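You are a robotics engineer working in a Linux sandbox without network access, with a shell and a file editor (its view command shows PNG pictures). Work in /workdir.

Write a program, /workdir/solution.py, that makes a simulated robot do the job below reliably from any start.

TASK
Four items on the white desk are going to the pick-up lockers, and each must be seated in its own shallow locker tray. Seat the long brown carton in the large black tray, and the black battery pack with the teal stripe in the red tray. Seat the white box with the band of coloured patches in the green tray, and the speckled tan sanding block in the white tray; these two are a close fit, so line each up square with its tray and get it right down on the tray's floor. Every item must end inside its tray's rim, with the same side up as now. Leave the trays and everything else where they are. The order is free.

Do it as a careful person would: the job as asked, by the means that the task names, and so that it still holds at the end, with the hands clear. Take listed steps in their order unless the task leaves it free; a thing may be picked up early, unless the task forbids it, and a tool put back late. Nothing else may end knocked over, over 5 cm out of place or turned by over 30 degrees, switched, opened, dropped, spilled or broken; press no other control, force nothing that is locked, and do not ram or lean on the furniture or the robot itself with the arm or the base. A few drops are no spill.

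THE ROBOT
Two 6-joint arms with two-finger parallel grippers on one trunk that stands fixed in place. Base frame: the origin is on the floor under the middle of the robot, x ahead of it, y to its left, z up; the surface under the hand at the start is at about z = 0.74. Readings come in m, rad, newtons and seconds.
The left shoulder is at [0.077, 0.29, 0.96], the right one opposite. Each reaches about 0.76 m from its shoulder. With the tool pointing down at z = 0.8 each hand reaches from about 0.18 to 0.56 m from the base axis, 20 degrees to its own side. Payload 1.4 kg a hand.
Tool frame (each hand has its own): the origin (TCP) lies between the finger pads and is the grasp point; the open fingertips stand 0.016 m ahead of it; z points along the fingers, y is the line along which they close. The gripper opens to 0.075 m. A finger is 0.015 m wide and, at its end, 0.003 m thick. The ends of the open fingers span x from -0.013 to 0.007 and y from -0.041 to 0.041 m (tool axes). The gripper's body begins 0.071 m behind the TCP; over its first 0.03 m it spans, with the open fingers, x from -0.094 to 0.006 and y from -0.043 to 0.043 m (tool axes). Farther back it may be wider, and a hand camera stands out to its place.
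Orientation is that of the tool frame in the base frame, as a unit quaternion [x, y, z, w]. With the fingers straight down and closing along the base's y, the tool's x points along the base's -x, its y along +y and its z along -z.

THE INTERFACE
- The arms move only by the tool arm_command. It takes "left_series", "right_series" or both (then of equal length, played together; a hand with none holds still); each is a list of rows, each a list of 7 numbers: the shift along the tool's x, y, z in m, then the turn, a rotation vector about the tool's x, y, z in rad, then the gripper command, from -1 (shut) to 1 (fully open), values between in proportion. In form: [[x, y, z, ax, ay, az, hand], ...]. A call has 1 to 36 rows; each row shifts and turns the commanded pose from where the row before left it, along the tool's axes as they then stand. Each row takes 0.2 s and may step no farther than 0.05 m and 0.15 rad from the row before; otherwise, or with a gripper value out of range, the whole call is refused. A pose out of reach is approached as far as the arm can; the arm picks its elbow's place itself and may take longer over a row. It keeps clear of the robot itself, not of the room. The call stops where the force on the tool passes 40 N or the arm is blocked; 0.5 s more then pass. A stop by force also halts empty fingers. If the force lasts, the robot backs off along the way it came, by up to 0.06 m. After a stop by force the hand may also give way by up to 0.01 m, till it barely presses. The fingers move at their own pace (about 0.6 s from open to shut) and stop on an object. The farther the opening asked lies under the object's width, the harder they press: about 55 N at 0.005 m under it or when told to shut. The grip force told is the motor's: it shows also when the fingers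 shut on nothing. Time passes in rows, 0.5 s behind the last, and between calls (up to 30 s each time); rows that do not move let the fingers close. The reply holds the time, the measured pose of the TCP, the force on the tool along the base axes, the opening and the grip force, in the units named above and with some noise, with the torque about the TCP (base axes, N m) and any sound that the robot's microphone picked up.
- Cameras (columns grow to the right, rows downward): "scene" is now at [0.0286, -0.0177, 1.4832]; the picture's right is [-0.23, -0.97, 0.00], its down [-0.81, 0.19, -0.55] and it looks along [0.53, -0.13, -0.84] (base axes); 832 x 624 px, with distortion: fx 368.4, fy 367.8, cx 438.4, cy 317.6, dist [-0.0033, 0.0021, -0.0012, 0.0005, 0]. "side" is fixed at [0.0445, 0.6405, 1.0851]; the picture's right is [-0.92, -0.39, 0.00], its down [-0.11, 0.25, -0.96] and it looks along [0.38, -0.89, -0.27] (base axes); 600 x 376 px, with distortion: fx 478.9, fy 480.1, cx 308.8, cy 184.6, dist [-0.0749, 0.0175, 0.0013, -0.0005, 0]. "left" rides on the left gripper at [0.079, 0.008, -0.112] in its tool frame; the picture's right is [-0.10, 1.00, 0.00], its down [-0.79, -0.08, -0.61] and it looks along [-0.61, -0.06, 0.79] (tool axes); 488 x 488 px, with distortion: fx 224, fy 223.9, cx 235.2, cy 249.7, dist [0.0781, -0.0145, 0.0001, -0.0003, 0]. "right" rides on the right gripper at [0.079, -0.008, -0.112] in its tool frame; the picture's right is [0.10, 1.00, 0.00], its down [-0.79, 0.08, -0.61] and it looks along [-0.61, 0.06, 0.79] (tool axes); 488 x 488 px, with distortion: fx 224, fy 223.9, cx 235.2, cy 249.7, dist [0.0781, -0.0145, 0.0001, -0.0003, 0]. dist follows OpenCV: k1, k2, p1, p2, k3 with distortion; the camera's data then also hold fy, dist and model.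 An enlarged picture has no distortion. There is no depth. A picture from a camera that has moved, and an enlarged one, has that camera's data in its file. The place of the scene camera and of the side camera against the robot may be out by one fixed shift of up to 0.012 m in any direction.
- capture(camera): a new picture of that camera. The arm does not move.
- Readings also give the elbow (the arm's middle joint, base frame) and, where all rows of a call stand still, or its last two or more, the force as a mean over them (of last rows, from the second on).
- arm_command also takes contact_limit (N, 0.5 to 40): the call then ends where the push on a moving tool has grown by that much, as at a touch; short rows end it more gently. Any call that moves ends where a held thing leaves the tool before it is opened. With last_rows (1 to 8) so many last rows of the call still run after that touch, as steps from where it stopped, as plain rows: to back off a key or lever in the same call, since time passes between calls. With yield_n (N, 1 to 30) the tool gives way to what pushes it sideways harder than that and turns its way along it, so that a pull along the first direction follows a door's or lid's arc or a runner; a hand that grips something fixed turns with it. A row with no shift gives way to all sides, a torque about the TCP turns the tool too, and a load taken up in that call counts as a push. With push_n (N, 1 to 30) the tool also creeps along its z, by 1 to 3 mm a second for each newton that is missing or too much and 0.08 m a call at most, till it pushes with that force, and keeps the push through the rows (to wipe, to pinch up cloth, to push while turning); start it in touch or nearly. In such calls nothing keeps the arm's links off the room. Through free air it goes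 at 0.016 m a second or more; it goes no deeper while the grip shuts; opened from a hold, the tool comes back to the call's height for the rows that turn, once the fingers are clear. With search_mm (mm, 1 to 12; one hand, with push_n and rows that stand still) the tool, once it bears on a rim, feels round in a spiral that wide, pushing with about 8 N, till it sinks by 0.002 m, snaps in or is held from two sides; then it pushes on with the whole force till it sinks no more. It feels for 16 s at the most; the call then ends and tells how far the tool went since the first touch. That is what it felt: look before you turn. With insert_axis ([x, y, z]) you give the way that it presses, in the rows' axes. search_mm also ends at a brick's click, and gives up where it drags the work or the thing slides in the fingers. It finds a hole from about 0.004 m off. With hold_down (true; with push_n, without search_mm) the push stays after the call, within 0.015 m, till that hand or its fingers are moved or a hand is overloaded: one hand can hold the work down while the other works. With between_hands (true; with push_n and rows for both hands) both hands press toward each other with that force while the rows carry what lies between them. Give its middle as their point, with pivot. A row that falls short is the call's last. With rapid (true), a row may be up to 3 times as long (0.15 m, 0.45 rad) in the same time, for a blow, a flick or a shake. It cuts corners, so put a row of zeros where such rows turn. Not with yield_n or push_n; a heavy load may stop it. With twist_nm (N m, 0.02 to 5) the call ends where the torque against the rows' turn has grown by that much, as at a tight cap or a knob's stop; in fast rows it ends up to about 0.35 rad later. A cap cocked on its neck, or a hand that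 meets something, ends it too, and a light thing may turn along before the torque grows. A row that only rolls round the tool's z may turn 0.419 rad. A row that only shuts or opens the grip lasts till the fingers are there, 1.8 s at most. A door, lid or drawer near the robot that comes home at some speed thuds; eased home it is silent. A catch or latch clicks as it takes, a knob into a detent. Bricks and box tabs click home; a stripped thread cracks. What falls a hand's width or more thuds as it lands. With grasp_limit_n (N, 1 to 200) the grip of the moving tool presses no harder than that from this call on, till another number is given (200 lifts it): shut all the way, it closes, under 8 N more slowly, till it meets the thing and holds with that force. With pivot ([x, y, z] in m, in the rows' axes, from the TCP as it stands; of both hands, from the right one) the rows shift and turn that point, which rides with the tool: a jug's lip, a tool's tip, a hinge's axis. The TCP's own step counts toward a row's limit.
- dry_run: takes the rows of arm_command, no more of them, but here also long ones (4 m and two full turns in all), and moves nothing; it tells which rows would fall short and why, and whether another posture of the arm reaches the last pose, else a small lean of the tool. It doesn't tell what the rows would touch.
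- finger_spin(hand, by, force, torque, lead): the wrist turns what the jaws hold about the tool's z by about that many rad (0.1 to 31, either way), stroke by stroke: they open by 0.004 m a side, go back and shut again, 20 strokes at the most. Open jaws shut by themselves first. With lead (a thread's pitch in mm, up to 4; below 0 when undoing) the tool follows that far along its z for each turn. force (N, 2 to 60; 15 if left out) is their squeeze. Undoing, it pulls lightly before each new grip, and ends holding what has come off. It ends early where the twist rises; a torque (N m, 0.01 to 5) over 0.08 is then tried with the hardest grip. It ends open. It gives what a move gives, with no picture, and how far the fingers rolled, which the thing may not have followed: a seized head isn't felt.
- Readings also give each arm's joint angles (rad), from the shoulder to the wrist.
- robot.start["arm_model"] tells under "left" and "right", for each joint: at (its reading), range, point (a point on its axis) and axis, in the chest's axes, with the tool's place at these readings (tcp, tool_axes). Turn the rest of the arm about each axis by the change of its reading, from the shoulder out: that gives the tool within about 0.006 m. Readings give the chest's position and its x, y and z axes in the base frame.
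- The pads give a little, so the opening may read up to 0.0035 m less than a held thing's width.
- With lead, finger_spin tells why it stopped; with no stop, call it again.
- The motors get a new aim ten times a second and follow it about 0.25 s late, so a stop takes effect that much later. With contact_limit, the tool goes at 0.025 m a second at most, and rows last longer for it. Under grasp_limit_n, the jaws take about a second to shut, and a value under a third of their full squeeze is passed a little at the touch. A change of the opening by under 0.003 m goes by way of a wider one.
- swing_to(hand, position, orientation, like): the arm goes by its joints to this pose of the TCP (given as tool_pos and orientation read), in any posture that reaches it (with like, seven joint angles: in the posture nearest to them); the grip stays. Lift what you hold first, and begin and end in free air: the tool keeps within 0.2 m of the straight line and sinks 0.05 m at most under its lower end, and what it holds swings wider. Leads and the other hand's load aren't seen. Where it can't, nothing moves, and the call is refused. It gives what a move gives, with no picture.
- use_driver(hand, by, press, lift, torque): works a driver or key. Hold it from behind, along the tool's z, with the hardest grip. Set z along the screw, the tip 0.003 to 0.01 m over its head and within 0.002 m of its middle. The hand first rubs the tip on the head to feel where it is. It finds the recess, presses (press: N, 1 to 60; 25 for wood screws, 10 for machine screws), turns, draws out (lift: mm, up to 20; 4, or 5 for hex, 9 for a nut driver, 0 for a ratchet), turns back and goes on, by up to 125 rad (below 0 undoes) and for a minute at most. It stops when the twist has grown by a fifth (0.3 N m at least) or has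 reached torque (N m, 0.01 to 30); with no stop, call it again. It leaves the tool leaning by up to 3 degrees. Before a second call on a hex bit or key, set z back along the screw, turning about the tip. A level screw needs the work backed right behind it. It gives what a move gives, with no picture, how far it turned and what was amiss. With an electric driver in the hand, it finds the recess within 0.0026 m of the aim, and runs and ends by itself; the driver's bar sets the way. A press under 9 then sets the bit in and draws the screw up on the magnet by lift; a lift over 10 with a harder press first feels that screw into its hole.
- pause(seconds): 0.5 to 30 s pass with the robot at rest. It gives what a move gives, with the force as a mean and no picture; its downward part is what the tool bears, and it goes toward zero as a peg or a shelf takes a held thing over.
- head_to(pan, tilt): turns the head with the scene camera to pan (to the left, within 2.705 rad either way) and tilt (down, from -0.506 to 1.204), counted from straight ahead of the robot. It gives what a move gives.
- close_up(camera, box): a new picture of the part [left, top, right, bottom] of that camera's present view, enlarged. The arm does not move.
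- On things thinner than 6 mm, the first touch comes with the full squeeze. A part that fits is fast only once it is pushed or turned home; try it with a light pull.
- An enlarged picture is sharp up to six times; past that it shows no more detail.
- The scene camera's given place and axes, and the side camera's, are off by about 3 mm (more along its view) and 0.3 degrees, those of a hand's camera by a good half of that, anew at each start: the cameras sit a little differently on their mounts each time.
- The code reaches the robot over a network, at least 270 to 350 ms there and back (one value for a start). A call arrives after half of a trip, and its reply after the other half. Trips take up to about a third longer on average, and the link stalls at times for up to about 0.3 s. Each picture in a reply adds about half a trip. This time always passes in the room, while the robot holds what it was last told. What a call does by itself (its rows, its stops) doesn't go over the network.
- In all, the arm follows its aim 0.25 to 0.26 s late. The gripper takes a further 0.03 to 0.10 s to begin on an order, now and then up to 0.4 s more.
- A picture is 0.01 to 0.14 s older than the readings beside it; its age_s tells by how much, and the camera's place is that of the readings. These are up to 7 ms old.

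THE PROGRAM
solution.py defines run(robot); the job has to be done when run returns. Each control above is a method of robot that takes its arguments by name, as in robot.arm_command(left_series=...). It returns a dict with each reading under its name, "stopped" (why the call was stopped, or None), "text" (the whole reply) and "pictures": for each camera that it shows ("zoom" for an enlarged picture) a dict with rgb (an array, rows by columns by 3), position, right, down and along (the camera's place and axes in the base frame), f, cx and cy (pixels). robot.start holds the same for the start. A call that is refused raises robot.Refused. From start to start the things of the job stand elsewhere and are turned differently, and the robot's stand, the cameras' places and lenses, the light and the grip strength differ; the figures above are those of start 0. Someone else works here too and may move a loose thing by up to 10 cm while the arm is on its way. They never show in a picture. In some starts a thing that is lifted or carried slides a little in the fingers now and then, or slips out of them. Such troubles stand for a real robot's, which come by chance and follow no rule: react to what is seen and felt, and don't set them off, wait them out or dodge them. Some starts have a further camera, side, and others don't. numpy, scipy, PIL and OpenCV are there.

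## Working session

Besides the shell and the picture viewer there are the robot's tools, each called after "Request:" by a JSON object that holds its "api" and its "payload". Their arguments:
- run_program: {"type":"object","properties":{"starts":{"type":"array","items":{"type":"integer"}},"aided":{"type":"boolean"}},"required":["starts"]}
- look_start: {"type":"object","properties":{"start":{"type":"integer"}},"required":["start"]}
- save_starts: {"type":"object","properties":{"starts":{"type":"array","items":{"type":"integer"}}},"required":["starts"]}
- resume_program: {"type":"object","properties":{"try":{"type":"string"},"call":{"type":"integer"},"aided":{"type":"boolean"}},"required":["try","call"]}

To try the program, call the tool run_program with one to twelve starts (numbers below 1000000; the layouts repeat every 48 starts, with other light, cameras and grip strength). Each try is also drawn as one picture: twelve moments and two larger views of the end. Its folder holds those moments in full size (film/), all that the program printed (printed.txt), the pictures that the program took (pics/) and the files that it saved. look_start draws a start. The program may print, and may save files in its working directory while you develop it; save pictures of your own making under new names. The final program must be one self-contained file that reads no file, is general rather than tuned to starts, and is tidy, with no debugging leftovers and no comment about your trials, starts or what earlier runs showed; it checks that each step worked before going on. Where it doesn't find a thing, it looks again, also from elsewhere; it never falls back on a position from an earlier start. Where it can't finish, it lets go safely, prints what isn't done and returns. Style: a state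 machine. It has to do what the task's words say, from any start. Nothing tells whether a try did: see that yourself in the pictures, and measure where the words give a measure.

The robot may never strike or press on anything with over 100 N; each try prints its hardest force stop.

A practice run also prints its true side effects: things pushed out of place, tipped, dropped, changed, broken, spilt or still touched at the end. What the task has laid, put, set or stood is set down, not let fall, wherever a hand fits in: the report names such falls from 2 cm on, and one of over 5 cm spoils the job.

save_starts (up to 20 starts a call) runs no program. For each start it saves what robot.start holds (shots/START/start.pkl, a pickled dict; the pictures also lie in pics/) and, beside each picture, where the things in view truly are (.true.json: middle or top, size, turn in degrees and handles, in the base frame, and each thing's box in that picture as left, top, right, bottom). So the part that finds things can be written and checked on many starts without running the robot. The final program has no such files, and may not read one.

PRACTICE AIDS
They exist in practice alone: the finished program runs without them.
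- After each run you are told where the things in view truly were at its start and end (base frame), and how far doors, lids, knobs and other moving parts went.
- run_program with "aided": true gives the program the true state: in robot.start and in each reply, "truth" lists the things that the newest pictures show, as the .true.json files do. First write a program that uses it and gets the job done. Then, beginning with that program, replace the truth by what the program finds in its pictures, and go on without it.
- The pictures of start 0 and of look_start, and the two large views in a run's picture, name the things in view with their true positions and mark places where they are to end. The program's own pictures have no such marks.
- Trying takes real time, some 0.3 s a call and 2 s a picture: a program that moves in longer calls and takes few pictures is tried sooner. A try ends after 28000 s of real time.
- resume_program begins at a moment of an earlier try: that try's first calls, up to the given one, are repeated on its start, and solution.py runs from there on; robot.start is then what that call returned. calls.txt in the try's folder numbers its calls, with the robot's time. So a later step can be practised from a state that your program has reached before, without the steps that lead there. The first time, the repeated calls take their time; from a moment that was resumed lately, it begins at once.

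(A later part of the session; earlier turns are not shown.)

```bash
cd /workdir && cat src/f_desk.py src/g_plan.py
```

```text
# ---------------------------------------------------------------- the map of the desk

@dataclass
class Obstacle:
    """A box about the middle of its underside; a hollow one has only the walls of a tray."""
    frame: np.ndarray
    size: tuple
    hollow: bool = False

    def distance(self, points):
        half = np.array(self.size) / 2
        beyond = np.abs(apply(inverse(self.frame), points) - UP * half[2]) - half
        across = np.linalg.norm(np.maximum(beyond[..., :2], 0), axis=-1) + np.minimum(beyond[..., :2].max(axis=-1), 0)
        if self.hollow:
            across = np.maximum(across, -across - TRAY_WALL)
        return (np.hypot(np.maximum(across, 0), np.maximum(beyond[..., 2], 0))
                + np.minimum(np.maximum(across, beyond[..., 2]), 0))


def obstacle(name, frame):
    return Obstacle(frame, SHAPES[name].size, SHAPES[name].hollow)


def underside(name):
    """Points spread over an item's underside."""
    length, width, _ = SHAPES[name].size
    along = np.linspace(-length / 2, length / 2, 2 + int(length / 0.015))
    return np.array(list(itertools.product(along, np.linspace(-width / 2, width / 2, 5), [0.0])))


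def room_in_tray(name, local, tray=None):
    """How far an item's underside, posed in the frame of a tray (its own by default), stays inside the rim."""
    inner = np.array(SHAPES[tray or TRAY_OF[name]].size[:2]) / 2 - TRAY_WALL
    return np.min(inner - np.abs(corners_of(name, local)[:4, :2]))


@dataclass
class Sighting:
    """What a hand picture tells: the tool's true pose, the things' poses, and how well each thing fits."""
    tool: np.ndarray
    things: dict
    fits: dict

    @property
    def quality(self):
        fits = self.fits.values()
        return sum(fit.edges * fit.count for fit in fits) / (5 + sum(fit.count for fit in fits))

    @property
    def support(self):
        """How many more edge pieces are found than chance would give."""
        return sum((fit.edges - 0.25) * fit.count for fit in self.fits.values())


class Desk:
    """Where the desk and the things on it are, as the cameras last showed."""
    WORK_AREA = np.array([0.49, 0.5])
    # Furniture round the work area, from the desk's near left corner: ranges of x and y, and height.
    FURNITURE = {"tent": ((0.068, 0.8), (-1.1, -0.505), 1.0), "spools": ((0.5, 0.8), (-0.505, 0.0), 0.4),
                 "left rack foot": ((0.435, 0.8), (-0.075, -0.055), 0.015),
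                 "right rack foot": ((0.435, 0.8), (-0.505, -0.485), 0.015),
                 "side table": ((0.0, 0.8), (0.09, 0.8), 0.15), "lamp": ((0.1, 0.8), (0.23, 0.8), 0.6)}
    SEARCH_ORDER = ("green tray", "red tray", "black tray", "carton", "battery",
                    "sanding block", "white tray", "white box")
    LOOK_ALIKE = {"battery": "black tray", "sanding block": "carton", "white box": "white tray"}
    LEAST_SCORE = {**dict.fromkeys(SHAPES, 0.42), "black tray": 0.3, "sanding block": 0.39, "white box": 0.48}
    GOOD_SCORE = 0.55

    def __init__(self):
        self.corner = None
        self.things = {}

    def inset(self, points):
        """How far points lie inside the work area."""
        inward = (points[..., :2] - self.corner) * (1, -1)
        return np.minimum(inward, self.WORK_AREA - inward).min(axis=-1)

    def obstacles(self, *leave_out):
        result = {name: obstacle(name, frame) for name, frame in without(self.things, *leave_out).items()}
        for name, (xs, ys, height) in self.FURNITURE.items():
            middle = self.corner + (np.mean(xs), np.mean(ys))
            result[name] = Obstacle(flat_pose(*middle, 0.0), (np.ptp(xs), np.ptp(ys), height))
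        return result

    def overlaps(self, name, frame, other, depth=0.012):
        """Whether a thing at this pose would reach that far into another's footprint."""
        footprint = Obstacle(flat_pose(*self.things[other][:2, 3], yaw_of(self.things[other]), 0.0),
                             (*SHAPES[other].size[:2], 2.0))
        return footprint.distance(apply(frame, underside(name))).min() < -depth

    def trays_under(self, name, frame):
        return [other for other in self.things
                if name in TRAY_OF and SHAPES[other].hollow and self.overlaps(name, frame, other, 0.002)]

    def freedom(self, name, shift, turn_degrees):
        """The spread of a thing's pose.  Only an item on or in a tray may stand higher or askew."""
        if self.trays_under(name, self.things[name]):
            return spread(shift, turn_degrees)
        return level_spread(shift, turn_degrees)

    def is_seated(self, name):
        if name not in self.things or TRAY_OF.get(name) not in self.things:
            return False
        local = inverse(self.things[TRAY_OF[name]]) @ self.things[name]
        heights = corners_of(name, local)[:4, 2] - TRAY_FLOOR
        return room_in_tray(name, local) > -0.002 and heights.max() < 0.0065

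    def search(self, view, names, strictness=1.0):
        """Finds the named things in a view of the desk; those that it doesn't show leave the map.
        Known trays are checked last, when it is clear which items hide parts of them."""
        finder = OutlineFinder(view, self.inset)
        for name in sorted((name for name in self.SEARCH_ORDER if name in names),
                           key=lambda name: SHAPES[name].hollow and name in self.things):
            self.search_for(view, finder, name, strictness * self.LEAST_SCORE[name])

    def search_for(self, view, finder, name, least):
        """A thing's known pose is preferred, and of two things that would share a place the surer one stays.
        A known tray that fits poorly stays while an unseen item may be lying on it."""
        known, hollow = self.things.pop(name, None), SHAPES[name].hollow
        alike = {other: match(view, view.camera, other, frame, self.things).certainty
                 for other, frame in self.things.items() if SHAPES[other].hollow == hollow}
        found, still_there = [], 0.0
        if known is not None:
            frame, fit = self.fit_level(view, name, known)
            still_there = fit.certainty
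            found.append((1.14 * still_there, still_there, frame))
        if still_there < self.GOOD_SCORE:
            taken = view.hidden.copy()
            for other, frame in self.things.items():
                if other == self.LOOK_ALIKE.get(name) or alike.get(other, 0) > self.GOOD_SCORE:
                    fill_hull(taken, view.project(corners_of(other, frame)))
            for candidate in finder.candidates(name, 6, taken):
                frame, fit = self.fit_resting(view, name, candidate)
                found.append((fit.certainty * (0.88 if self.trays_under(name, frame) else 1.0), fit.certainty, frame))
        for _, certainty, frame in sorted(found, key=lambda entry: -entry[0]):
            in_the_way = [other for other in alike if self.overlaps(name, frame, other)]
            if certainty > max([least] + [alike[other] for other in in_the_way]):
                self.things = {**without(self.things, *in_the_way), name: frame}
                return
        if hollow and still_there > least / 2 and not set(TRAY_OF) <= set(self.things):
            self.things[name] = known

    def fit_level(self, view, name, frame):
        return settle_on_edges(view, view.carrier, name, frame, level_spread(0.004, 2), self.things)

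    def fit_resting(self, view, name, frame):
        """The best pose near one on the desk.  Over a tray, an item stands on its floor or lies on its rim."""
        trays = self.trays_under(name, frame)
        if not trays:
            return self.fit_level(view, name, frame)
        top, rim = pose(UP * SHAPES[name].size[2]), SHAPES[trays[0]].size[2]
        sight = (view.camera - frame @ top)[:3, 3]
        rise, to_tray = sight / sight[2], inverse(self.things[trays[0]])
        on_floor, fit = self.fit_level(view, name, shifted(frame, rise * TRAY_FLOOR))
        if fit.certainty > self.GOOD_SCORE and room_in_tray(name, to_tray @ on_floor, trays[0]) > -0.004:
            return on_floor, fit
        starts = [shifted(frame @ top @ turned(*tilt) @ inverse(top), rise * 0.6 * rim)
                  for tilt in ((13, 0), (-13, 0), (0, 7), (0, -7))] + [shifted(frame, rise * rim)]
        on_rim = [settle_on_edges(view, view.carrier, name, start, spread((0.005, 0.005, 0.002), 3), self.things)
                  for start in starts]
        on_rim = [found for found in on_rim if room_in_tray(name, to_tray @ found[0], trays[0]) < 0.004]
        return max([(on_floor, fit)] + on_rim, key=lambda found: found[1].certainty)

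    def locate_hand(self, view, expected, deviation, held):
        """Finds the hand in the map, first near the expected pose and then farther off; a pose that is farther
        off needs much more support from the picture.  held: the item in the hand, posed in the tool's axes."""
        best = self.sighting(view, expected, deviation, expected, held)
        wide = spread(0.008, 2.5)
        to_beat = best.support + 3 + 12 * np.mean(1 - deviation / wide)
        for turn in ((0, 0, 0), (0, 4, 0), (0, -4, 0), (4, 0, 0), (-4, 0, 0)):
            if best.quality > 0.48:
                break
            other = self.sighting(view, nudged(expected, spread(0.0, turn)), wide, expected, held)
            if other.support > to_beat:
                best, to_beat = other, other.support + 3
        return best

    def sighting(self, view, tool, deviation, expected, held):
        things = without(self.things, *held)
        for scale in (1.0, 0.4):
            occluders = {name: tool @ frame for name, frame in held.items()}
            tool = seek_carrier(view, tool, deviation * scale, things, occluders)
        hand = Guess(tool, 1.5 * deviation, expected)
        guesses = {name: Guess(frame, level_spread(0.0015, 0.8) if self.is_seated(name)
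                               else self.freedom(name, 0.0015, 0.8)) for name, frame in things.items()}
        fit_edges(view, hand, guesses, occluders)
        things = {name: guess.pose for name, guess in guesses.items()}
        camera, everything = hand.pose @ view.mount, {**things, **occluders}
        fits = {name: match(view, camera, name, frame, everything) for name, frame in things.items()}
        return Sighting(hand.pose, things, fits)


# ---------------------------------------------------------------- choosing grasps and paths

STRAIGHT_DOWN = pose(axes=np.diag([-1.0, 1.0, -1.0]))
END_FOR_END = turned(yaw=180)
HOVER = 0.075
FOREARM_RADII = (0.04, 0.044, 0.048, 0.053, 0.06, 0.064, 0.069, 0.076, 0.076)    # from the wrist to the elbow
STAND = Obstacle(pose((-0.1, 0, 0)), (0.516, 2.0, 0.855))    # the robot's own table, which it keeps clear of


def grasps_of(name):
    """Poses of the tool in an item's frame, and how poor each is.  The fingers close across the item,
    lean along it, and keep their tips above the rim of the tray that it will stand in."""
    length, _, height = SHAPES[name].size
    tips = finger_outline(0.0, 1)[0]
    levels = np.unique(np.minimum((0.019, 0.025), height - 0.014))
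    poses, costs = [], []
    for lean, along in itertools.product(range(-20, 61, 5), np.linspace(-0.38, 0.38, 9) * length):
        axes = turned(pitch=-lean) @ STRAIGHT_DOWN
        lever = along + 0.006 * np.sin(np.radians(lean))
        for level in levels:
            poses.append(shifted(axes, (along, 0, level - apply(axes, tips)[:, 2].min())))
            costs.append((lean / (35 if lean > 0 else 12)) ** 2 + (lever / 0.02) ** 2 + 100 * (level - levels[0]))
    return np.array(poses), np.array(costs)


def rests_of(name, rolls, pitches, yaws=(0,), alongs=(0,), acrosses=(0,)):
    """Poses of an item on a floor from which it settles flat with hardly a fall, and how poor each is.
    Degrees and millimetres are given; every second pose is the one before, end for end."""
    poses, costs = [], []
    for roll, pitch, yaw, along, across in itertools.product(rolls, pitches, yaws, alongs, acrosses):
        local = shifted(turned(roll, pitch, yaw), (along / 1000, across / 1000, 0))
        local = shifted(local, -UP * corners_of(name, local)[:, 2].min())
        if local[2, 3] < 0.018:
            poses += [local, local @ END_FOR_END]
            costs += 2 * [(roll / 6) ** 2 + (pitch / 5) ** 2 + (yaw / 4) ** 2 + (along / 8) ** 2 + (across / 8) ** 2]
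    return np.array(poses), np.array(costs)


def seats_of(name, pitches, acrosses):
    """Those rests, in the frame of the item's tray, that lie well inside the rim."""
    if name in CLOSE_FITS:
        poses, costs = rests_of(name, range(-14, 15, 7), (-8, 0, 8))
    else:
        poses, costs = rests_of(name, range(-21, 22, 7), pitches, range(-8, 9, 4), (-9, 0, 9), acrosses)
    inside = (costs == 0) | (np.array([room_in_tray(name, local) for local in poses]) > 0.0034)
    return pose(UP * TRAY_FLOOR) @ poses[inside], costs[inside]


def picks_of(name):
    """For each grasp, poses of the open fingers round the item, and how poor each is.  For the sake of reach
    they may be out of square with it, as long as both will meet its sides; closing them squares it."""
    length, width, height = SHAPES[name].size
    grasps = GRASPS[name][0][:, None]
    rolls, yaws = np.array(list(itertools.product(range(-28, 29, 7), range(-35, 36, 7)))).T
    poses = np.array([turned(roll, 0, yaw) for roll, yaw in zip(rolls, yaws)]) @ grasps
    poses[..., :3, 3] = grasps[..., :3, 3]
    rooms, overlaps = [], []
    for side in (-1, 1):
        finger = apply_each(poses, finger_outline(FULL_OPENING, side).reshape(-1, 3))
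        pad = apply_each(poses, finger_outline(width, side)[:3].reshape(-1, 3))
        rooms.append(obstacle(name, pose()).distance(finger).min(axis=-1))
        overlaps.append(np.minimum(length / 2 - np.abs(pad[..., 0]), height - pad[..., 2]).max(axis=-1))
    poses[..., :3, 3] += poses[..., :3, 1] * (rooms[0] - rooms[1])[..., None] / 2
    usable = (sum(rooms) > 0.004) & (np.minimum(*overlaps) > 0.005)
    costs = np.where(usable, (rolls / 5.5) ** 2 + (yaws / 8) ** 2, np.inf)
    return np.concatenate([poses, END_FOR_END @ poses], axis=1), np.tile(costs, 2)


GRASPS = {name: grasps_of(name) for name in TRAY_OF}
PICKS = {name: picks_of(name) for name in TRAY_OF}
SEATS = {name: seats_of(name, (-8, 0, 8), [0]) for name in TRAY_OF}
# A wider choice, in the tray and on the desk, is kept back for an item that sits in the hand otherwise than planned.
ALL_SEATS = {name: seats_of(name, range(-24, 25, 8), (-12, -5, 0, 5, 12)) for name in TRAY_OF}
RESTS = {name: rests_of(name, range(-21, 22, 7), range(-24, 25, 4)) for name in TRAY_OF}


def clearances(arm, tools, opening, obstacles):
    """For each tool pose, the arm's distance from each obstacle (last axis), and from the desk or the stand."""
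    spheres = hand_spheres(opening)
    elbow, wrist = arm.kinematics.links(arm.solve(tools)[0])
    forearm = np.linspace(wrist + arm.error[:3], elbow, len(FOREARM_RADII), axis=-2)
    points = np.concatenate([apply_each(tools, spheres[:, :3]), forearm], axis=-2)
    radii = np.r_[spheres[:, 3], FOREARM_RADII]
    distances = [(thing.distance(points) - radii).min(axis=-1) for thing in obstacles.values()]
    to_stand = STAND.distance(apply_each(arm.as_read(tools), spheres[-1:, :3]))[..., 0] - spheres[-1, 3]
    return np.stack(distances, axis=-1), np.minimum((points[..., 2] - radii).min(axis=-1) - DESK_Z, to_stand)


def best_options(arm, tools, costs, opening, obstacles, close_by=(), tried=8):
    """tools holds several poses (second axis) for each case (first axis).  Gives for each case the least
    cost, counting reach and clearance, and which pose has it.  close_by names obstacles that may be near."""
    joints, spare = arm.solve(tools)
    raised = tools.copy()
    raised[..., 2, 3] += HOVER
    play = np.minimum(arm.kinematics.play(joints), arm.kinematics.play(arm.solve(raised)[0]) + 0.05)
    costs = costs + 0.04 / np.maximum(spare, 1e-4) + 0.1 / np.maximum(play, 1e-3)
    costs[(spare < 0.003) | (play < 0.05)] = np.inf
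    cases, options = np.broadcast_arrays(np.arange(len(costs))[:, None], np.argsort(costs, axis=1)[:, :tried])
    costs = costs[cases, options]
    possible = np.isfinite(costs)
    if possible.any():
        apart, above = clearances(arm, tools[cases[possible], options[possible]], opening, obstacles)
        wanted = np.array([0.0035 if name in close_by else 0.012 for name in obstacles])
        weights = np.array([arm.wariness if name in Desk.FURNITURE else 1.0 for name in obstacles])
        crowding = (wanted / np.maximum(apart, 1e-4)) ** 2 @ weights + (0.005 / np.maximum(above, 1e-4)) ** 2
        costs[possible] += np.where(np.all(apart > wanted / 3, axis=1) & (above > 0.003), crowding, np.inf)
    best = costs.argmin(axis=1)
    return costs[cases[:, 0], best], options[cases[:, 0], best]


def keeps_off(distances, obstacles, margin):
    """Whether a way keeps a margin from all obstacles (second axis).  Where it begins or ends
    closer to the furniture, it is enough that it gets no closer than that."""
    ends = np.where([name in Desk.FURNITURE for name in obstacles], distances[[0, -1]].min(axis=0) - 0.001, margin)
    return np.all(distances > np.clip(ends, 0.0, margin))


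def path_is_free(arm, tools, opening, obstacles, margin):
    tools = np.array(tools)
    joints, spare = arm.solve(tools)
    jump = np.abs(np.diff(joints, axis=0)).max(initial=0)
    if spare.min() < 0.001 or arm.kinematics.play(joints).min() < 0 or jump > 0.7:
        return False
    apart, above = clearances(arm, tools, opening, obstacles)
    return keeps_off(apart, obstacles, margin) and above.min() > 0.002


def release_opening(name):
    """Wide enough to free the item, yet too narrow for the fingertips to catch the tray from within."""
    return min(SHAPES[name].size[1] + 0.009, SHAPES[TRAY_OF[name]].size[1] - 2 * TRAY_WALL - 0.0075)


def with_clear_underside(name, frame, height):
    return shifted(frame, UP * max(0.0, DESK_Z + height - corners_of(name, frame)[:, 2].min()))


@dataclass
class Move:
    """One carry of an item.  hold and pick are tool poses in the item's frame: once it is gripped, and
    before the fingers close.  spot is where it is set down on the desk, or None for its tray."""
    name: str
    arm: Arm
    pick: np.ndarray
    hold: np.ndarray
    spot: np.ndarray
    cost: float


class Planner:
    RELAY_COST = 6.0
    CARRY_HEIGHTS = (0.028, 0.033, 0.037, 0.051, 0.062, 0.069, 0.075, 0.09)
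    DETOURS = (0.0, 0.04, -0.04, 0.08, -0.08, 0.13, -0.13)

    def __init__(self, desk, name):
        self.desk, self.name = desk, name
        self.holds, self.hold_costs = GRASPS[name]

    def picks(self, arm):
        """For each hold, the cost of picking the item up with it and the tool's pose in the item's frame."""
        (options, costs), item = PICKS[self.name], self.desk.things[self.name]
        obstacles = self.desk.obstacles(*self.desk.trays_under(self.name, item))
        costs, chosen = best_options(arm, item @ options, costs, FULL_OPENING, obstacles, [self.name])
        costs, tools, approachable = costs + self.hold_costs, options[np.arange(len(options)), chosen], 0
        for k in np.argsort(costs)[:np.isfinite(costs).sum()]:
            if self.approach(arm, item @ tools[k]) is None:
                costs[k] = np.inf
            elif (approachable := approachable + 1) == 20:
                break
        return costs, tools

    def placings(self, arm, holds, site, rests, costs, tried=8):
        """For each hold, the cost of setting the item down in one of the rests at a site, and its pose there."""
        items, obstacles = site @ rests, self.desk.obstacles(self.name, *self.desk.trays_under(self.name, site))
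        costs, chosen = best_options(arm, items @ holds[:, None], costs, release_opening(self.name), obstacles,
                                     tried=tried)
        return costs, items[chosen]

    def free_spots(self):
        xs, ys = (np.arange(0.08, side - 0.06, 0.03) for side in Desk.WORK_AREA)
        spots = np.array([flat_pose(*(self.desk.corner + (x, -y)), yaw)
                          for x, y, yaw in itertools.product(xs, ys, np.radians(np.arange(0, 180, 15)))])
        points = apply_each(spots, underside(self.name) + UP * TRAY_FLOOR)
        free = self.desk.inset(points).min(axis=1) > 0.015
        for thing in self.desk.obstacles(self.name).values():
            free &= Obstacle(thing.frame, thing.size).distance(points).min(axis=1) > 0.018
        return spots[free]

    def at_spots(self, arm, spots, costs):
        """For each spot, the least cost of holding the item there, with the hold and the item's pose."""
        few = np.argsort(costs)[:30]
        items = np.repeat(np.stack([spots, spots @ END_FOR_END], axis=1), len(few), axis=1)
        few = np.tile(few, 2)
        totals, chosen = best_options(arm, items @ self.holds[few], costs[few], FULL_OPENING,
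                                      self.desk.obstacles(self.name), tried=4)
        return totals, few[chosen], items[np.arange(len(spots)), chosen]

    def approach(self, arm, tool):
        """A free path from the parked arm to above a tool pose, or None."""
        hover = arm.drawn_in(shifted(tool, UP * HOVER))
        joints = arm.solve(hover)[0]
        path = arm.joint_path(Arm.PARKED, np.r_[joints[0], Arm.PARKED[1:]], joints)
        return path if path_is_free(arm, path, FULL_OPENING, self.desk.obstacles(), 0.01) else None

    def carry(self, arm, hold, start, goal):
        """The lowest free path of the tool that takes the item from above start to above goal, or None.
        It goes round a tall thing rather than over it."""
        obstacles, sole = self.desk.obstacles(self.name), underside(self.name)
        turn = (yaw_of(goal) - yaw_of(start) + np.pi) % (2 * np.pi) - np.pi
        aside = unit(np.cross(UP, (goal - start)[:3, 3]))
        inset = min(0.03, *self.desk.inset(np.array([start, goal])[:, :3, 3]) - 0.001)
        angles = [angle for angle in (turn, turn - np.copysign(2 * np.pi, turn)) if abs(angle) < 4.2]
        for height, detour, angle in itertools.product(self.CARRY_HEIGHTS, self.DETOURS, angles):
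            first, last = (with_clear_underside(self.name, frame, height) for frame in (start, goal))
            middle = pose((first + last)[:3, 3] / 2 + aside * detour, rot(UP * angle / 2) @ first[:3, :3])
            items = np.array([first] + between(first, middle, 0.018, 0.08) + between(middle, last, 0.018, 0.08))
            tools = arm.drawn_in(items @ hold)
            points = apply_each(tools @ inverse(hold), sole)
            apart = np.stack([thing.distance(points).min(axis=1) for thing in obstacles.values()], axis=1)
            if (keeps_off(apart, obstacles, 0.016) and self.desk.inset(items[:, :3, 3]).min() > inset
                    and path_is_free(arm, tools, SHAPES[self.name].size[1], obstacles, 0.006)):
                return list(tools)
        return None

    def direct_moves(self, arm, picks, seatings):
        costs = picks[0] + seatings[0]
        return [(Move(self.name, arm, picks[1][k], self.holds[k], None, costs[k]), seatings[1][k])
                for k in np.argsort(costs)[:25]]

    def relay_moves(self, picks, seatings):
        """Moves to a free spot from which either arm can then seat the item."""
        spots = self.free_spots()
        if not len(spots):
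            return []
        onward = np.min([self.at_spots(arm, spots, self.hold_costs + costs)[0]
                         for arm, (costs, _) in seatings.items()], axis=0)
        onward += self.RELAY_COST + 8 * np.linalg.norm(spots[:, :3, 3] - self.desk.things[self.name][:3, 3], axis=1)
        moves = []
        for arm, (pick_costs, tools) in picks.items():
            costs, holds, items = self.at_spots(arm, spots, pick_costs)
            costs = costs + onward
            moves += [(Move(self.name, arm, tools[holds[k]], self.holds[holds[k]], items[k], costs[k]), items[k])
                      for k in np.argsort(costs)[:25]]
        return moves

    def best_move(self, pickers, arms, relay=True):
        """The best move with free paths by which one of the pickers brings the item on, or None."""
        picks = {arm: self.picks(arm) for arm in pickers}
        tray = self.desk.things[TRAY_OF[self.name]]
        seatings = {arm: self.placings(arm, self.holds, tray, *SEATS[self.name]) for arm in arms}
        best = self.first_free([move for arm in pickers for move in self.direct_moves(arm, picks[arm], seatings[arm])])
        if best is None or (relay and best.cost > self.RELAY_COST + 3):
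            other = self.first_free(self.relay_moves(picks, seatings))
            if other is not None and (best is None or other.cost < best.cost):
                best = other
        return best

    def first_free(self, moves):
        for move, goal in sorted(moves, key=lambda entry: entry[0].cost):
            tool = self.desk.things[self.name] @ move.pick
            if (np.isfinite(move.cost) and self.approach(move.arm, tool)
                    and self.carry(move.arm, move.hold, tool @ inverse(move.hold), goal)):
                return move
        return None
```

```bash
cd /workdir && cat src/h_job.py
```

```text
# ---------------------------------------------------------------- the job

def squared(hold):
    """The tool's pose in an item's frame once the closing fingers have centred and squared the item."""
    across = hold[:3, 1]
    turn = np.cross(across, (0, np.sign(across[1]), 0))
    return pose(hold[:3, 3] * (1, 0, 1), rot(unit(turn) * np.arcsin(np.linalg.norm(turn))) @ hold[:3, :3])


def tipped(name, frame, degrees):
    """An item's pose with its near end raised about the far lower edge."""
    edge = pose((SHAPES[name].size[0] / 2, 0, 0))
    return frame @ edge @ turned(pitch=degrees) @ inverse(edge)


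class Job:
    """The state machine.  Each state returns the next one, or None at the end."""
    ORDER = ("white box", "sanding block", "carton", "battery")
    HEAD_VIEWS = ((0.0, 1.02), (0.12, 1.12), (-0.15, 0.95))
    DESK_OUTLINE = ((0.19, -0.38, DESK_Z), (0.19, 0.28, DESK_Z), (0.8, 0.0, DESK_Z + 0.05))
    STRIDE = 0.04             # how far an item is carried between two looks
    HAND_STRICTNESS = 1.25    # a hand's camera sees more clutter than the head's, so its finds must fit better
    MOST_TRIES = 8
    MOST_STATES = 900

    def __init__(self, robot):
        self.robot = robot
        self.arms = [Arm(robot, side) for side in ("left", "right")]
        self.desk = Desk()
        self.seated, self.relayed, self.hard_to_see = set(), set(), set()
        self.tries = Counter()
        self.head = self.head_box = None    # the head's angles, and the part of its view that shows the desk
        self.move = None
        self.hold = None          # the tool's pose in the frame of the item that it grips
        self.origin = None        # where that item was picked up
        self.spot = None          # where on the desk it is to be set down, or None for its tray
        self.goal = None          # the pose that it is to have there, in the frame of the spot or the tray
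        self.path = None          # the tool's poses on the rest of the way there
        self.planned_hold = None
        self.halts = 0

    def run(self):
        state = self.survey
        for _ in range(self.MOST_STATES):
            try:
                state = state()
            except (Halted, self.robot.Refused):
                state = self.recover
            if state is None:
                break
        self.finish()

    # ------------------------------------------------------------ seeing

    def head_view(self, angles):
        if angles != self.head:
            self.robot.head_to(pan=angles[0], tilt=angles[1])
            whole = View(self.robot.capture(camera="scene")["pictures"]["scene"])
            pixels = np.clip(whole.project(self.DESK_OUTLINE), 0, whole.rgb.shape[1::-1])
            self.head, self.head_box = angles, [int(value) for value in (*pixels.min(axis=0), *pixels.max(axis=0))]
        return View(self.robot.close_up(camera="scene", box=self.head_box)["pictures"]["zoom"])

    def unseen(self):
        return [name for name in SHAPES if name not in self.desk.things]

    def look(self, arm, focus=None, in_tray=False):
        """Updates the arm's error, the hold and the map from a hand picture.  Returns the names of the things
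        that are not where the map has them.  focus is a thing that is sought anew near its place.
        in_tray: the edges of a tray lie close round the gripped item and are easily taken for its own."""
        view, desk, held = arm.picture(), self.desk, {}
        if self.hold is not None:
            held[self.move.name] = self.item_in_hand(view, 0.15 if in_tray else 0.06)
            self.hold = inverse(held[self.move.name])
            hide(view, [corners_of(self.move.name, held[self.move.name])], 0.006)
        hide_fingers(view, arm.opening)
        way = (0.3, 1.0) if arm.last_seen is None else gap(arm.reading, arm.last_seen)
        deviation = spread(min(0.008, 0.0015 + 0.025 * way[0]), min(2.5, 0.4 + 5 * way[0] + way[1]))
        sighting = desk.locate_hand(view, arm.tool, deviation, held)
        arm.located, fits = sighting.quality > 0.33, sighting.fits
        if arm.located:
            arm.error, arm.last_seen = offset(sighting.tool, arm.reading), arm.reading
            desk.things.update(sighting.things)
        desk.things.update({name: arm.tool @ frame for name, frame in held.items()})
        if focus in fits:
            frame, fit = settle_on_edges(view, arm.tool, focus, desk.things[focus], desk.freedom(focus, 0.005, 3),
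                                         without(desk.things, focus))
            if (fit.edges > max(0.45, fits[focus].edges + 0.04) and fit.count > 12
                    and fit.edges * fit.count > fits[focus].edges * fits[focus].count + 1):
                desk.things[focus], fits[focus] = frame, fit
        return {name for name, fit in fits.items() if fit.count > (8 if name == focus else 25)
                and fit.score < 0.7 * Desk.LEAST_SCORE[name]} - self.hard_to_see

    def item_in_hand(self, view, margin):
        """The gripped item's pose in the tool's axes.  It may have slid down or turned between the fingers,
        or, if they stand wider than it is, sit askew.  Such poses must fit better by the margin."""
        name, to_tool = self.move.name, inverse(self.move.arm.tool)
        others = {other: to_tool @ frame for other, frame in without(self.desk.things, name).items()}
        expected, askew = inverse(self.hold), self.move.arm.opening > SHAPES[name].size[1] - 0.0005
        freedom = np.ones(6) if askew else np.array([1, 0.6, 1, 0.25, 1, 0.25])
        near, far = freedom * spread(0.001, 0.7), freedom * spread((0.004, 0.0015, 0.004), (2.5, 4, 2.5))

        def best_of(starts):
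            frame, _ = max((settle_on_edges(view, pose(), name, start, far, others) for start in starts),
                           key=lambda found: found[1].certainty)
            return settle_on_edges(view, pose(), name, frame, 2 * near, others)

        best, to_beat = expected, 0.35
        for frame, fit in (settle_on_edges(view, pose(), name, expected, near, others), best_of([expected])):
            if fit.edges > to_beat:
                best, to_beat = frame, fit.edges + margin
        if to_beat < 0.55 + margin:
            slides = [shifted(turned(pitch=swivel) @ expected, -drop * to_tool[:3, 2])
                      for drop in (0.0, 0.011, 0.022, 0.033) for swivel in (0, -11, 11)]
            twists = [turned(roll, 0, yaw) @ expected for roll, yaw in itertools.product(range(-14, 15, 7), repeat=2)]
            frame, fit = best_of(slides + twists if askew else slides)
            if fit.certainty > max(to_beat, 0.48):
                best = frame
        return best

    def hand_view(self, arm):
        view = arm.picture()
        hide_fingers(view, arm.opening)
        return view

    @property
    def tray(self):
        """The name of the tray that the gripped item is bound for, or None."""
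        return TRAY_OF[self.move.name] if self.spot is None else None

    def site(self):
        return self.desk.things[self.tray] if self.tray else self.spot

    def destination(self):
        return self.site() @ self.goal

    def goals(self):
        """The poses in which the item can be set down with the present hold: the best for each way round."""
        planner = Planner(self.desk, self.move.name)
        rests, costs = (ALL_SEATS if self.tray else RESTS)[self.move.name]
        options = [planner.placings(self.move.arm, self.hold[None], self.site(), rests[flip::2], costs[flip::2], 400)
                   for flip in (0, 1)]
        return [items[0] for cost, items in sorted(options, key=lambda option: option[0][0]) if np.isfinite(cost[0])]

    def lowest_corner(self):
        """The height of the gripped item's lowest corner."""
        return corners_of(self.move.name, self.move.arm.tool @ inverse(self.hold))[:, 2].min()

    def still_held(self):
        return abs(self.move.arm.opening - SHAPES[self.move.name].size[1]) < 0.007

    def lose_item(self):
        """The item has left the hand, and only a survey can tell where it lies."""
        self.hold = None
        del self.desk.things[self.move.name]

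    # ------------------------------------------------------------ states

    def survey(self):
        """Maps the desk from the head camera, with the arms out of its view."""
        for arm in self.arms:
            arm.park()
        before, sought = dict(self.desk.things), list(SHAPES)
        for angles in self.HEAD_VIEWS:
            view = self.head_view(angles)
            if self.desk.corner is None:
                self.desk.corner = find_desk_corner(view)
            if self.desk.corner is not None:
                self.desk.search(view, sought)
                sought = self.unseen()
            if not sought:
                break
        unmoved = {name for name, frame in self.desk.things.items()
                   if name in before and np.all(gap(frame, before[name]) < (0.012, 0.2))}
        self.seated = {name for name in self.seated if {name, TRAY_OF[name]} <= unmoved}
        self.hard_to_see &= unmoved
        if self.desk.corner is None:
            return None
        return self.search_by_hand if sought and self.tries["search"] < 3 else self.choose

    def search_by_hand(self):
        """Looks for what the head camera doesn't show, with each hand's camera from above the desk."""
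        self.tries["search"] += 1
        for (ahead, lean), (arm, across) in itertools.product(((0.09, 0), (0.2, 20)), zip(self.arms, (0.12, 0.33))):
            place = np.r_[self.desk.corner + (ahead, -across), DESK_Z + 0.14]
            path = Planner(self.desk, self.ORDER[0]).approach(arm, shifted(turned(pitch=-lean) @ STRAIGHT_DOWN, place))
            if path and self.unseen():
                arm.follow(path)
                self.look(arm)
                self.desk.search(self.hand_view(arm), self.unseen(), self.HAND_STRICTNESS)
                arm.park()
        return self.choose

    def choose(self):
        for name in sorted(self.ORDER, key=lambda item: self.tries[item] // 3):
            known = name in self.desk.things and TRAY_OF[name] in self.desk.things
            if known and name not in self.seated and self.tries[name] < self.MOST_TRIES:
                self.move = Planner(self.desk, name).best_move(self.arms, self.arms, name not in self.relayed)
                if self.move is not None:
                    self.tries[name] += 1
                    self.halts = 0
                    return self.approach
        return None

    def doubt(self, names):
        """Has the head camera check on things; those that it finds unmoved are merely hard to see by hand."""
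        self.hard_to_see |= names
        return self.withdraw

    def approach(self):
        """Hovers over the item, finds it with the hand's camera and plans anew for the arm's true pose."""
        name, arm = self.move.name, self.move.arm
        planner = Planner(self.desk, name)
        arm.follow(planner.approach(arm, self.desk.things[name] @ self.move.pick))
        missing = self.look(arm, name)
        for _ in range(2):
            if not arm.located:
                arm.move_to(shifted(arm.tool, (-0.02, 0, 0.02)))
                missing = self.look(arm, name)
        if missing:
            return self.doubt(missing)
        if self.desk.is_seated(name):
            self.seated.add(name)
            return self.withdraw
        move = planner.best_move([arm], self.arms, name not in self.relayed)
        if move is None:
            return self.withdraw
        self.move = move
        hover = arm.drawn_in(shifted(self.desk.things[name] @ move.pick, UP * HOVER))
        path = arm.joint_path(arm.solve(arm.tool)[0], arm.solve(hover)[0])
        if not path_is_free(arm, path, FULL_OPENING, self.desk.obstacles(), 0.01):
            arm.park()
            path = planner.approach(arm, self.desk.things[name] @ move.pick)
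        arm.follow(path)
        return self.descend

    def descend(self):
        """Goes down round the item, with a look just over its top and one between the fingers."""
        name, arm, pick = self.move.name, self.move.arm, self.move.pick
        tips = apply(pick, hand_spheres(FULL_OPENING)[:, :3])[:, 2].min()
        for height in (SHAPES[name].size[2] - tips + 0.014, 0.0):
            arm.steer(shifted(self.desk.things[name] @ pick, UP * height), 0.004, rounds=2, contact_limit=arm.bump)
            if name in self.look(arm, name):
                return self.doubt({name})
            arm.steer(shifted(self.desk.things[name] @ pick, UP * height), 0.002, contact_limit=arm.bump)
        return self.grasp

    def grasp(self):
        name, arm = self.move.name, self.move.arm
        item = self.desk.things[name]
        if item[:3, 0] @ arm.tool[:3, 0] > 0:
            item = item @ END_FOR_END
        hold = squared(inverse(item) @ arm.tool)
        arm.set_opening(0.0, grasp_limit_n=SQUEEZE[name])
        if not self.still_held():
            return self.withdraw
        self.hold, self.origin, self.spot = hold, item, self.move.spot
        return self.lift

    def lift(self):
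        self.move.arm.rise(0.022)
        self.look(self.move.arm)
        return self.route if self.still_held() else self.recover

    def route(self):
        """Plans a low way to above where the item is to stand, and brings the item to its beginning."""
        name, arm = self.move.name, self.move.arm
        for goal in self.goals():
            path = Planner(self.desk, name).carry(arm, self.hold, arm.tool @ inverse(self.hold), goal)
            if path:
                self.goal, self.path, self.planned_hold = inverse(self.site()) @ goal, path[1:], self.hold
                arm.steer(path[0], 0.004, 0.01, 2)
                return self.carry
        return self.set_down_here if self.spot is self.origin else self.put_back

    def carry(self):
        """Takes the item one stride on, then looks whether it has slid in the fingers."""
        arm, corners = self.move.arm, corners_of(self.move.name, inverse(self.planned_hold))
        ways = np.linalg.norm(apply_each(np.array(self.path), corners) - apply(arm.tool, corners), axis=2).max(axis=1)
        count = max(1, int(np.sum(np.maximum.accumulate(ways) < self.STRIDE)))
        stride = arm.drawn_in(self.path[:count])
        arm.follow(stride)
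        del self.path[:count]
        if np.linalg.norm((arm.tool - stride[-1])[:2, 3]) > 0.012:
            return self.recover
        if not self.path:
            return self.align
        self.look(arm)
        if not self.still_held():
            return self.recover
        sunk = apply(arm.tool, corners)[:, 2].min() - self.lowest_corner()
        return self.route if sunk > 0.006 else self.carry

    def back_off(self):
        """Something held the item back: lifts it clear and looks before going on."""
        arm = self.move.arm
        arm.rise(np.clip(DESK_Z + 0.045 - self.lowest_corner(), 0.01, 0.03))
        self.look(arm)
        return self.route if self.still_held() else self.recover

    def align(self):
        """Lines the item up just over the rim, by pictures that show both."""
        name, arm, tray = self.move.name, self.move.arm, self.tray
        height = 0.011 + (SHAPES[tray].size[2] if tray else 0.0)
        for _ in range(4):
            missing = self.look(arm, tray)
            if not self.still_held():
                return self.recover
            if tray in missing:
                return self.seek_tray
            same_way = [goal for goal in self.goals() if goal[:3, 0] @ self.destination()[:3, 0] > 0]
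            if not same_way:
                return self.route
            self.goal = inverse(self.site()) @ same_way[0]
            tool = arm.drawn_in(with_clear_underside(name, self.destination(), height) @ self.hold, Arm.FULL_REACH)
            if np.all(gap(tool, arm.tool) < (0.003, 0.025)):
                break
            arm.steer(tool, 0.0015)
        return self.tuck_in if tray and SHAPES[tray].size[0] - SHAPES[name].size[0] < 0.014 else self.lower

    def seek_tray(self):
        """The tray is not where it was.  Looks for it from the hand, then from the head."""
        tray, known = self.tray, self.site()
        self.hard_to_see.add(tray)
        for view, strictness in ((self.hand_view(self.move.arm), self.HAND_STRICTNESS),
                                 (self.head_view(self.HEAD_VIEWS[0]), 1.0)):
            self.desk.search(view, [tray], strictness)
            if tray in self.desk.things:
                if gap(self.desk.things[tray], known)[0] > 0.01:
                    self.hard_to_see.remove(tray)
                return self.route
        self.desk.things[tray] = known
        return self.put_back

    def tuck_in(self):
        """For an item nearly as long as its tray: its far end goes in first and is brought up to the
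        far wall, so that all the play is left for the near end."""
        name, arm, site = self.move.name, self.move.arm, self.site()
        play = (SHAPES[self.tray].size[0] - SHAPES[name].size[0]) / 2 - TRAY_WALL

        def slanted(from_wall, height):
            return tipped(name, self.destination() @ pose((play - from_wall, 0, height)), 7)

        arm.steer(slanted(0.007, 0.018) @ self.hold, 0.002, rounds=2)
        arm.steer(slanted(0.007, 0.005) @ self.hold, 0.002, rounds=2, contact_limit=arm.bump)
        self.look(arm, in_tray=True)
        for _ in range(3):
            arm.steer(slanted(0.0005, 0.005) @ self.hold, 0.001, rounds=2, contact_limit=arm.bump)
            self.look(arm, in_tray=True)
            along, across, up = (inverse(slanted(0.0005, 0.005)) @ self.desk.things[name])[:3, 3]
            if (along > -0.0012 and abs(across) < 0.003 and up < 0.004) or gap(self.site(), site)[0] > 0.005:
                break
        self.goal = self.goal @ pose((play - 0.0012, 0, 0))
        return self.lower

    def lower(self):
        """Sets the item down, and lets go once a picture shows that it is down.  After the first
        press it only goes straight down, so that it doesn't drag a tray on whose rim it may lie."""
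        name, arm = self.move.name, self.move.arm
        aim = shifted(self.destination(), -UP * 0.001)
        for enough in (0.003, 0.005, 0.0065):
            arm.move_to(aim @ self.hold, 0.004, contact_limit=arm.bump)
            self.look(arm, in_tray=True)
            if not self.still_held():
                return self.recover
            excess = (corners_of(name, self.desk.things[name]) - corners_of(name, self.destination()))[:4, 2]
            if excess.min() < enough and excess.max() < 0.0065:
                return self.release
            aim = pose(self.desk.things[name][:3, 3] - UP * min(0.007, excess.mean() + 0.003), aim[:3, :3])
        self.halts += 1
        if self.halts > 2 or not self.tray:
            return self.release
        arm.relax()
        return self.back_off

    def release(self):
        name, arm = self.move.name, self.move.arm
        arm.relax()
        arm.open_to(release_opening(name))
        self.hold = None
        if self.spot is not None and self.spot is not self.origin:
            self.relayed.add(name)
        frame = self.desk.things[name]
        self.desk.things[name] = flat_pose(*frame[:2, 3], yaw_of(frame), DESK_Z + TRAY_FLOOR * (self.spot is None))
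        arm.rise(HOVER)
        return self.inspect

    def inspect(self):
        name, arm = self.move.name, self.move.arm
        arm.set_opening(FULL_OPENING)
        if name not in self.look(arm, name) and self.desk.is_seated(name):
            self.seated.add(name)
            self.hard_to_see.clear()
        return self.survey

    def put_back(self):
        """Returns the item to where it stood, so that the desk can be surveyed and a warier plan made."""
        self.spot = self.origin
        self.move.arm.wariness += 2
        return self.route

    def set_down_here(self):
        """The last resort: lowers the item until something bears it, and lets go."""
        name, arm = self.move.name, self.move.arm
        drop = self.lowest_corner() - DESK_Z
        try:
            arm.move_to(shifted(arm.tool, -UP * drop), 0.004, contact_limit=12)
        except Halted:
            pass
        arm.relax()
        arm.open_to(release_opening(name))
        self.lose_item()
        return self.withdraw

    def withdraw(self):
        arm = self.move.arm
        arm.open_to(FULL_OPENING)
        arm.rise(max(0.01, DESK_Z + 0.035 + HOVER - arm.tool[2, 3]))
        arm.set_opening(FULL_OPENING)
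        return self.survey

    def recover(self):
        """After a move that ended early, or a lost item."""
        self.halts += 1
        if self.move is None:
            return self.survey if self.halts < 6 else None
        self.move.arm.unjam()
        self.move.arm.wariness += 2
        if self.hold is not None and self.still_held():
            return self.back_off if self.halts < 3 else self.put_back if self.halts < 5 else self.set_down_here
        if self.hold is not None:
            self.lose_item()
        return self.withdraw if self.halts < 10 else None

    def finish(self):
        try:
            if self.hold is not None:
                self.set_down_here()
                self.withdraw()
            for arm in self.arms:
                arm.park()
        except (Halted, self.robot.Refused) as reason:
            print(f"The arms could not be parked: {reason}")
        for name in self.ORDER:
            if name not in self.seated:
                print(f"Not done: the {name} is not seated in the {TRAY_OF[name]}.")
        if len(self.seated) == len(self.ORDER):
            print("All four items are seated.")


def run(robot):
    Job(robot).run()
```

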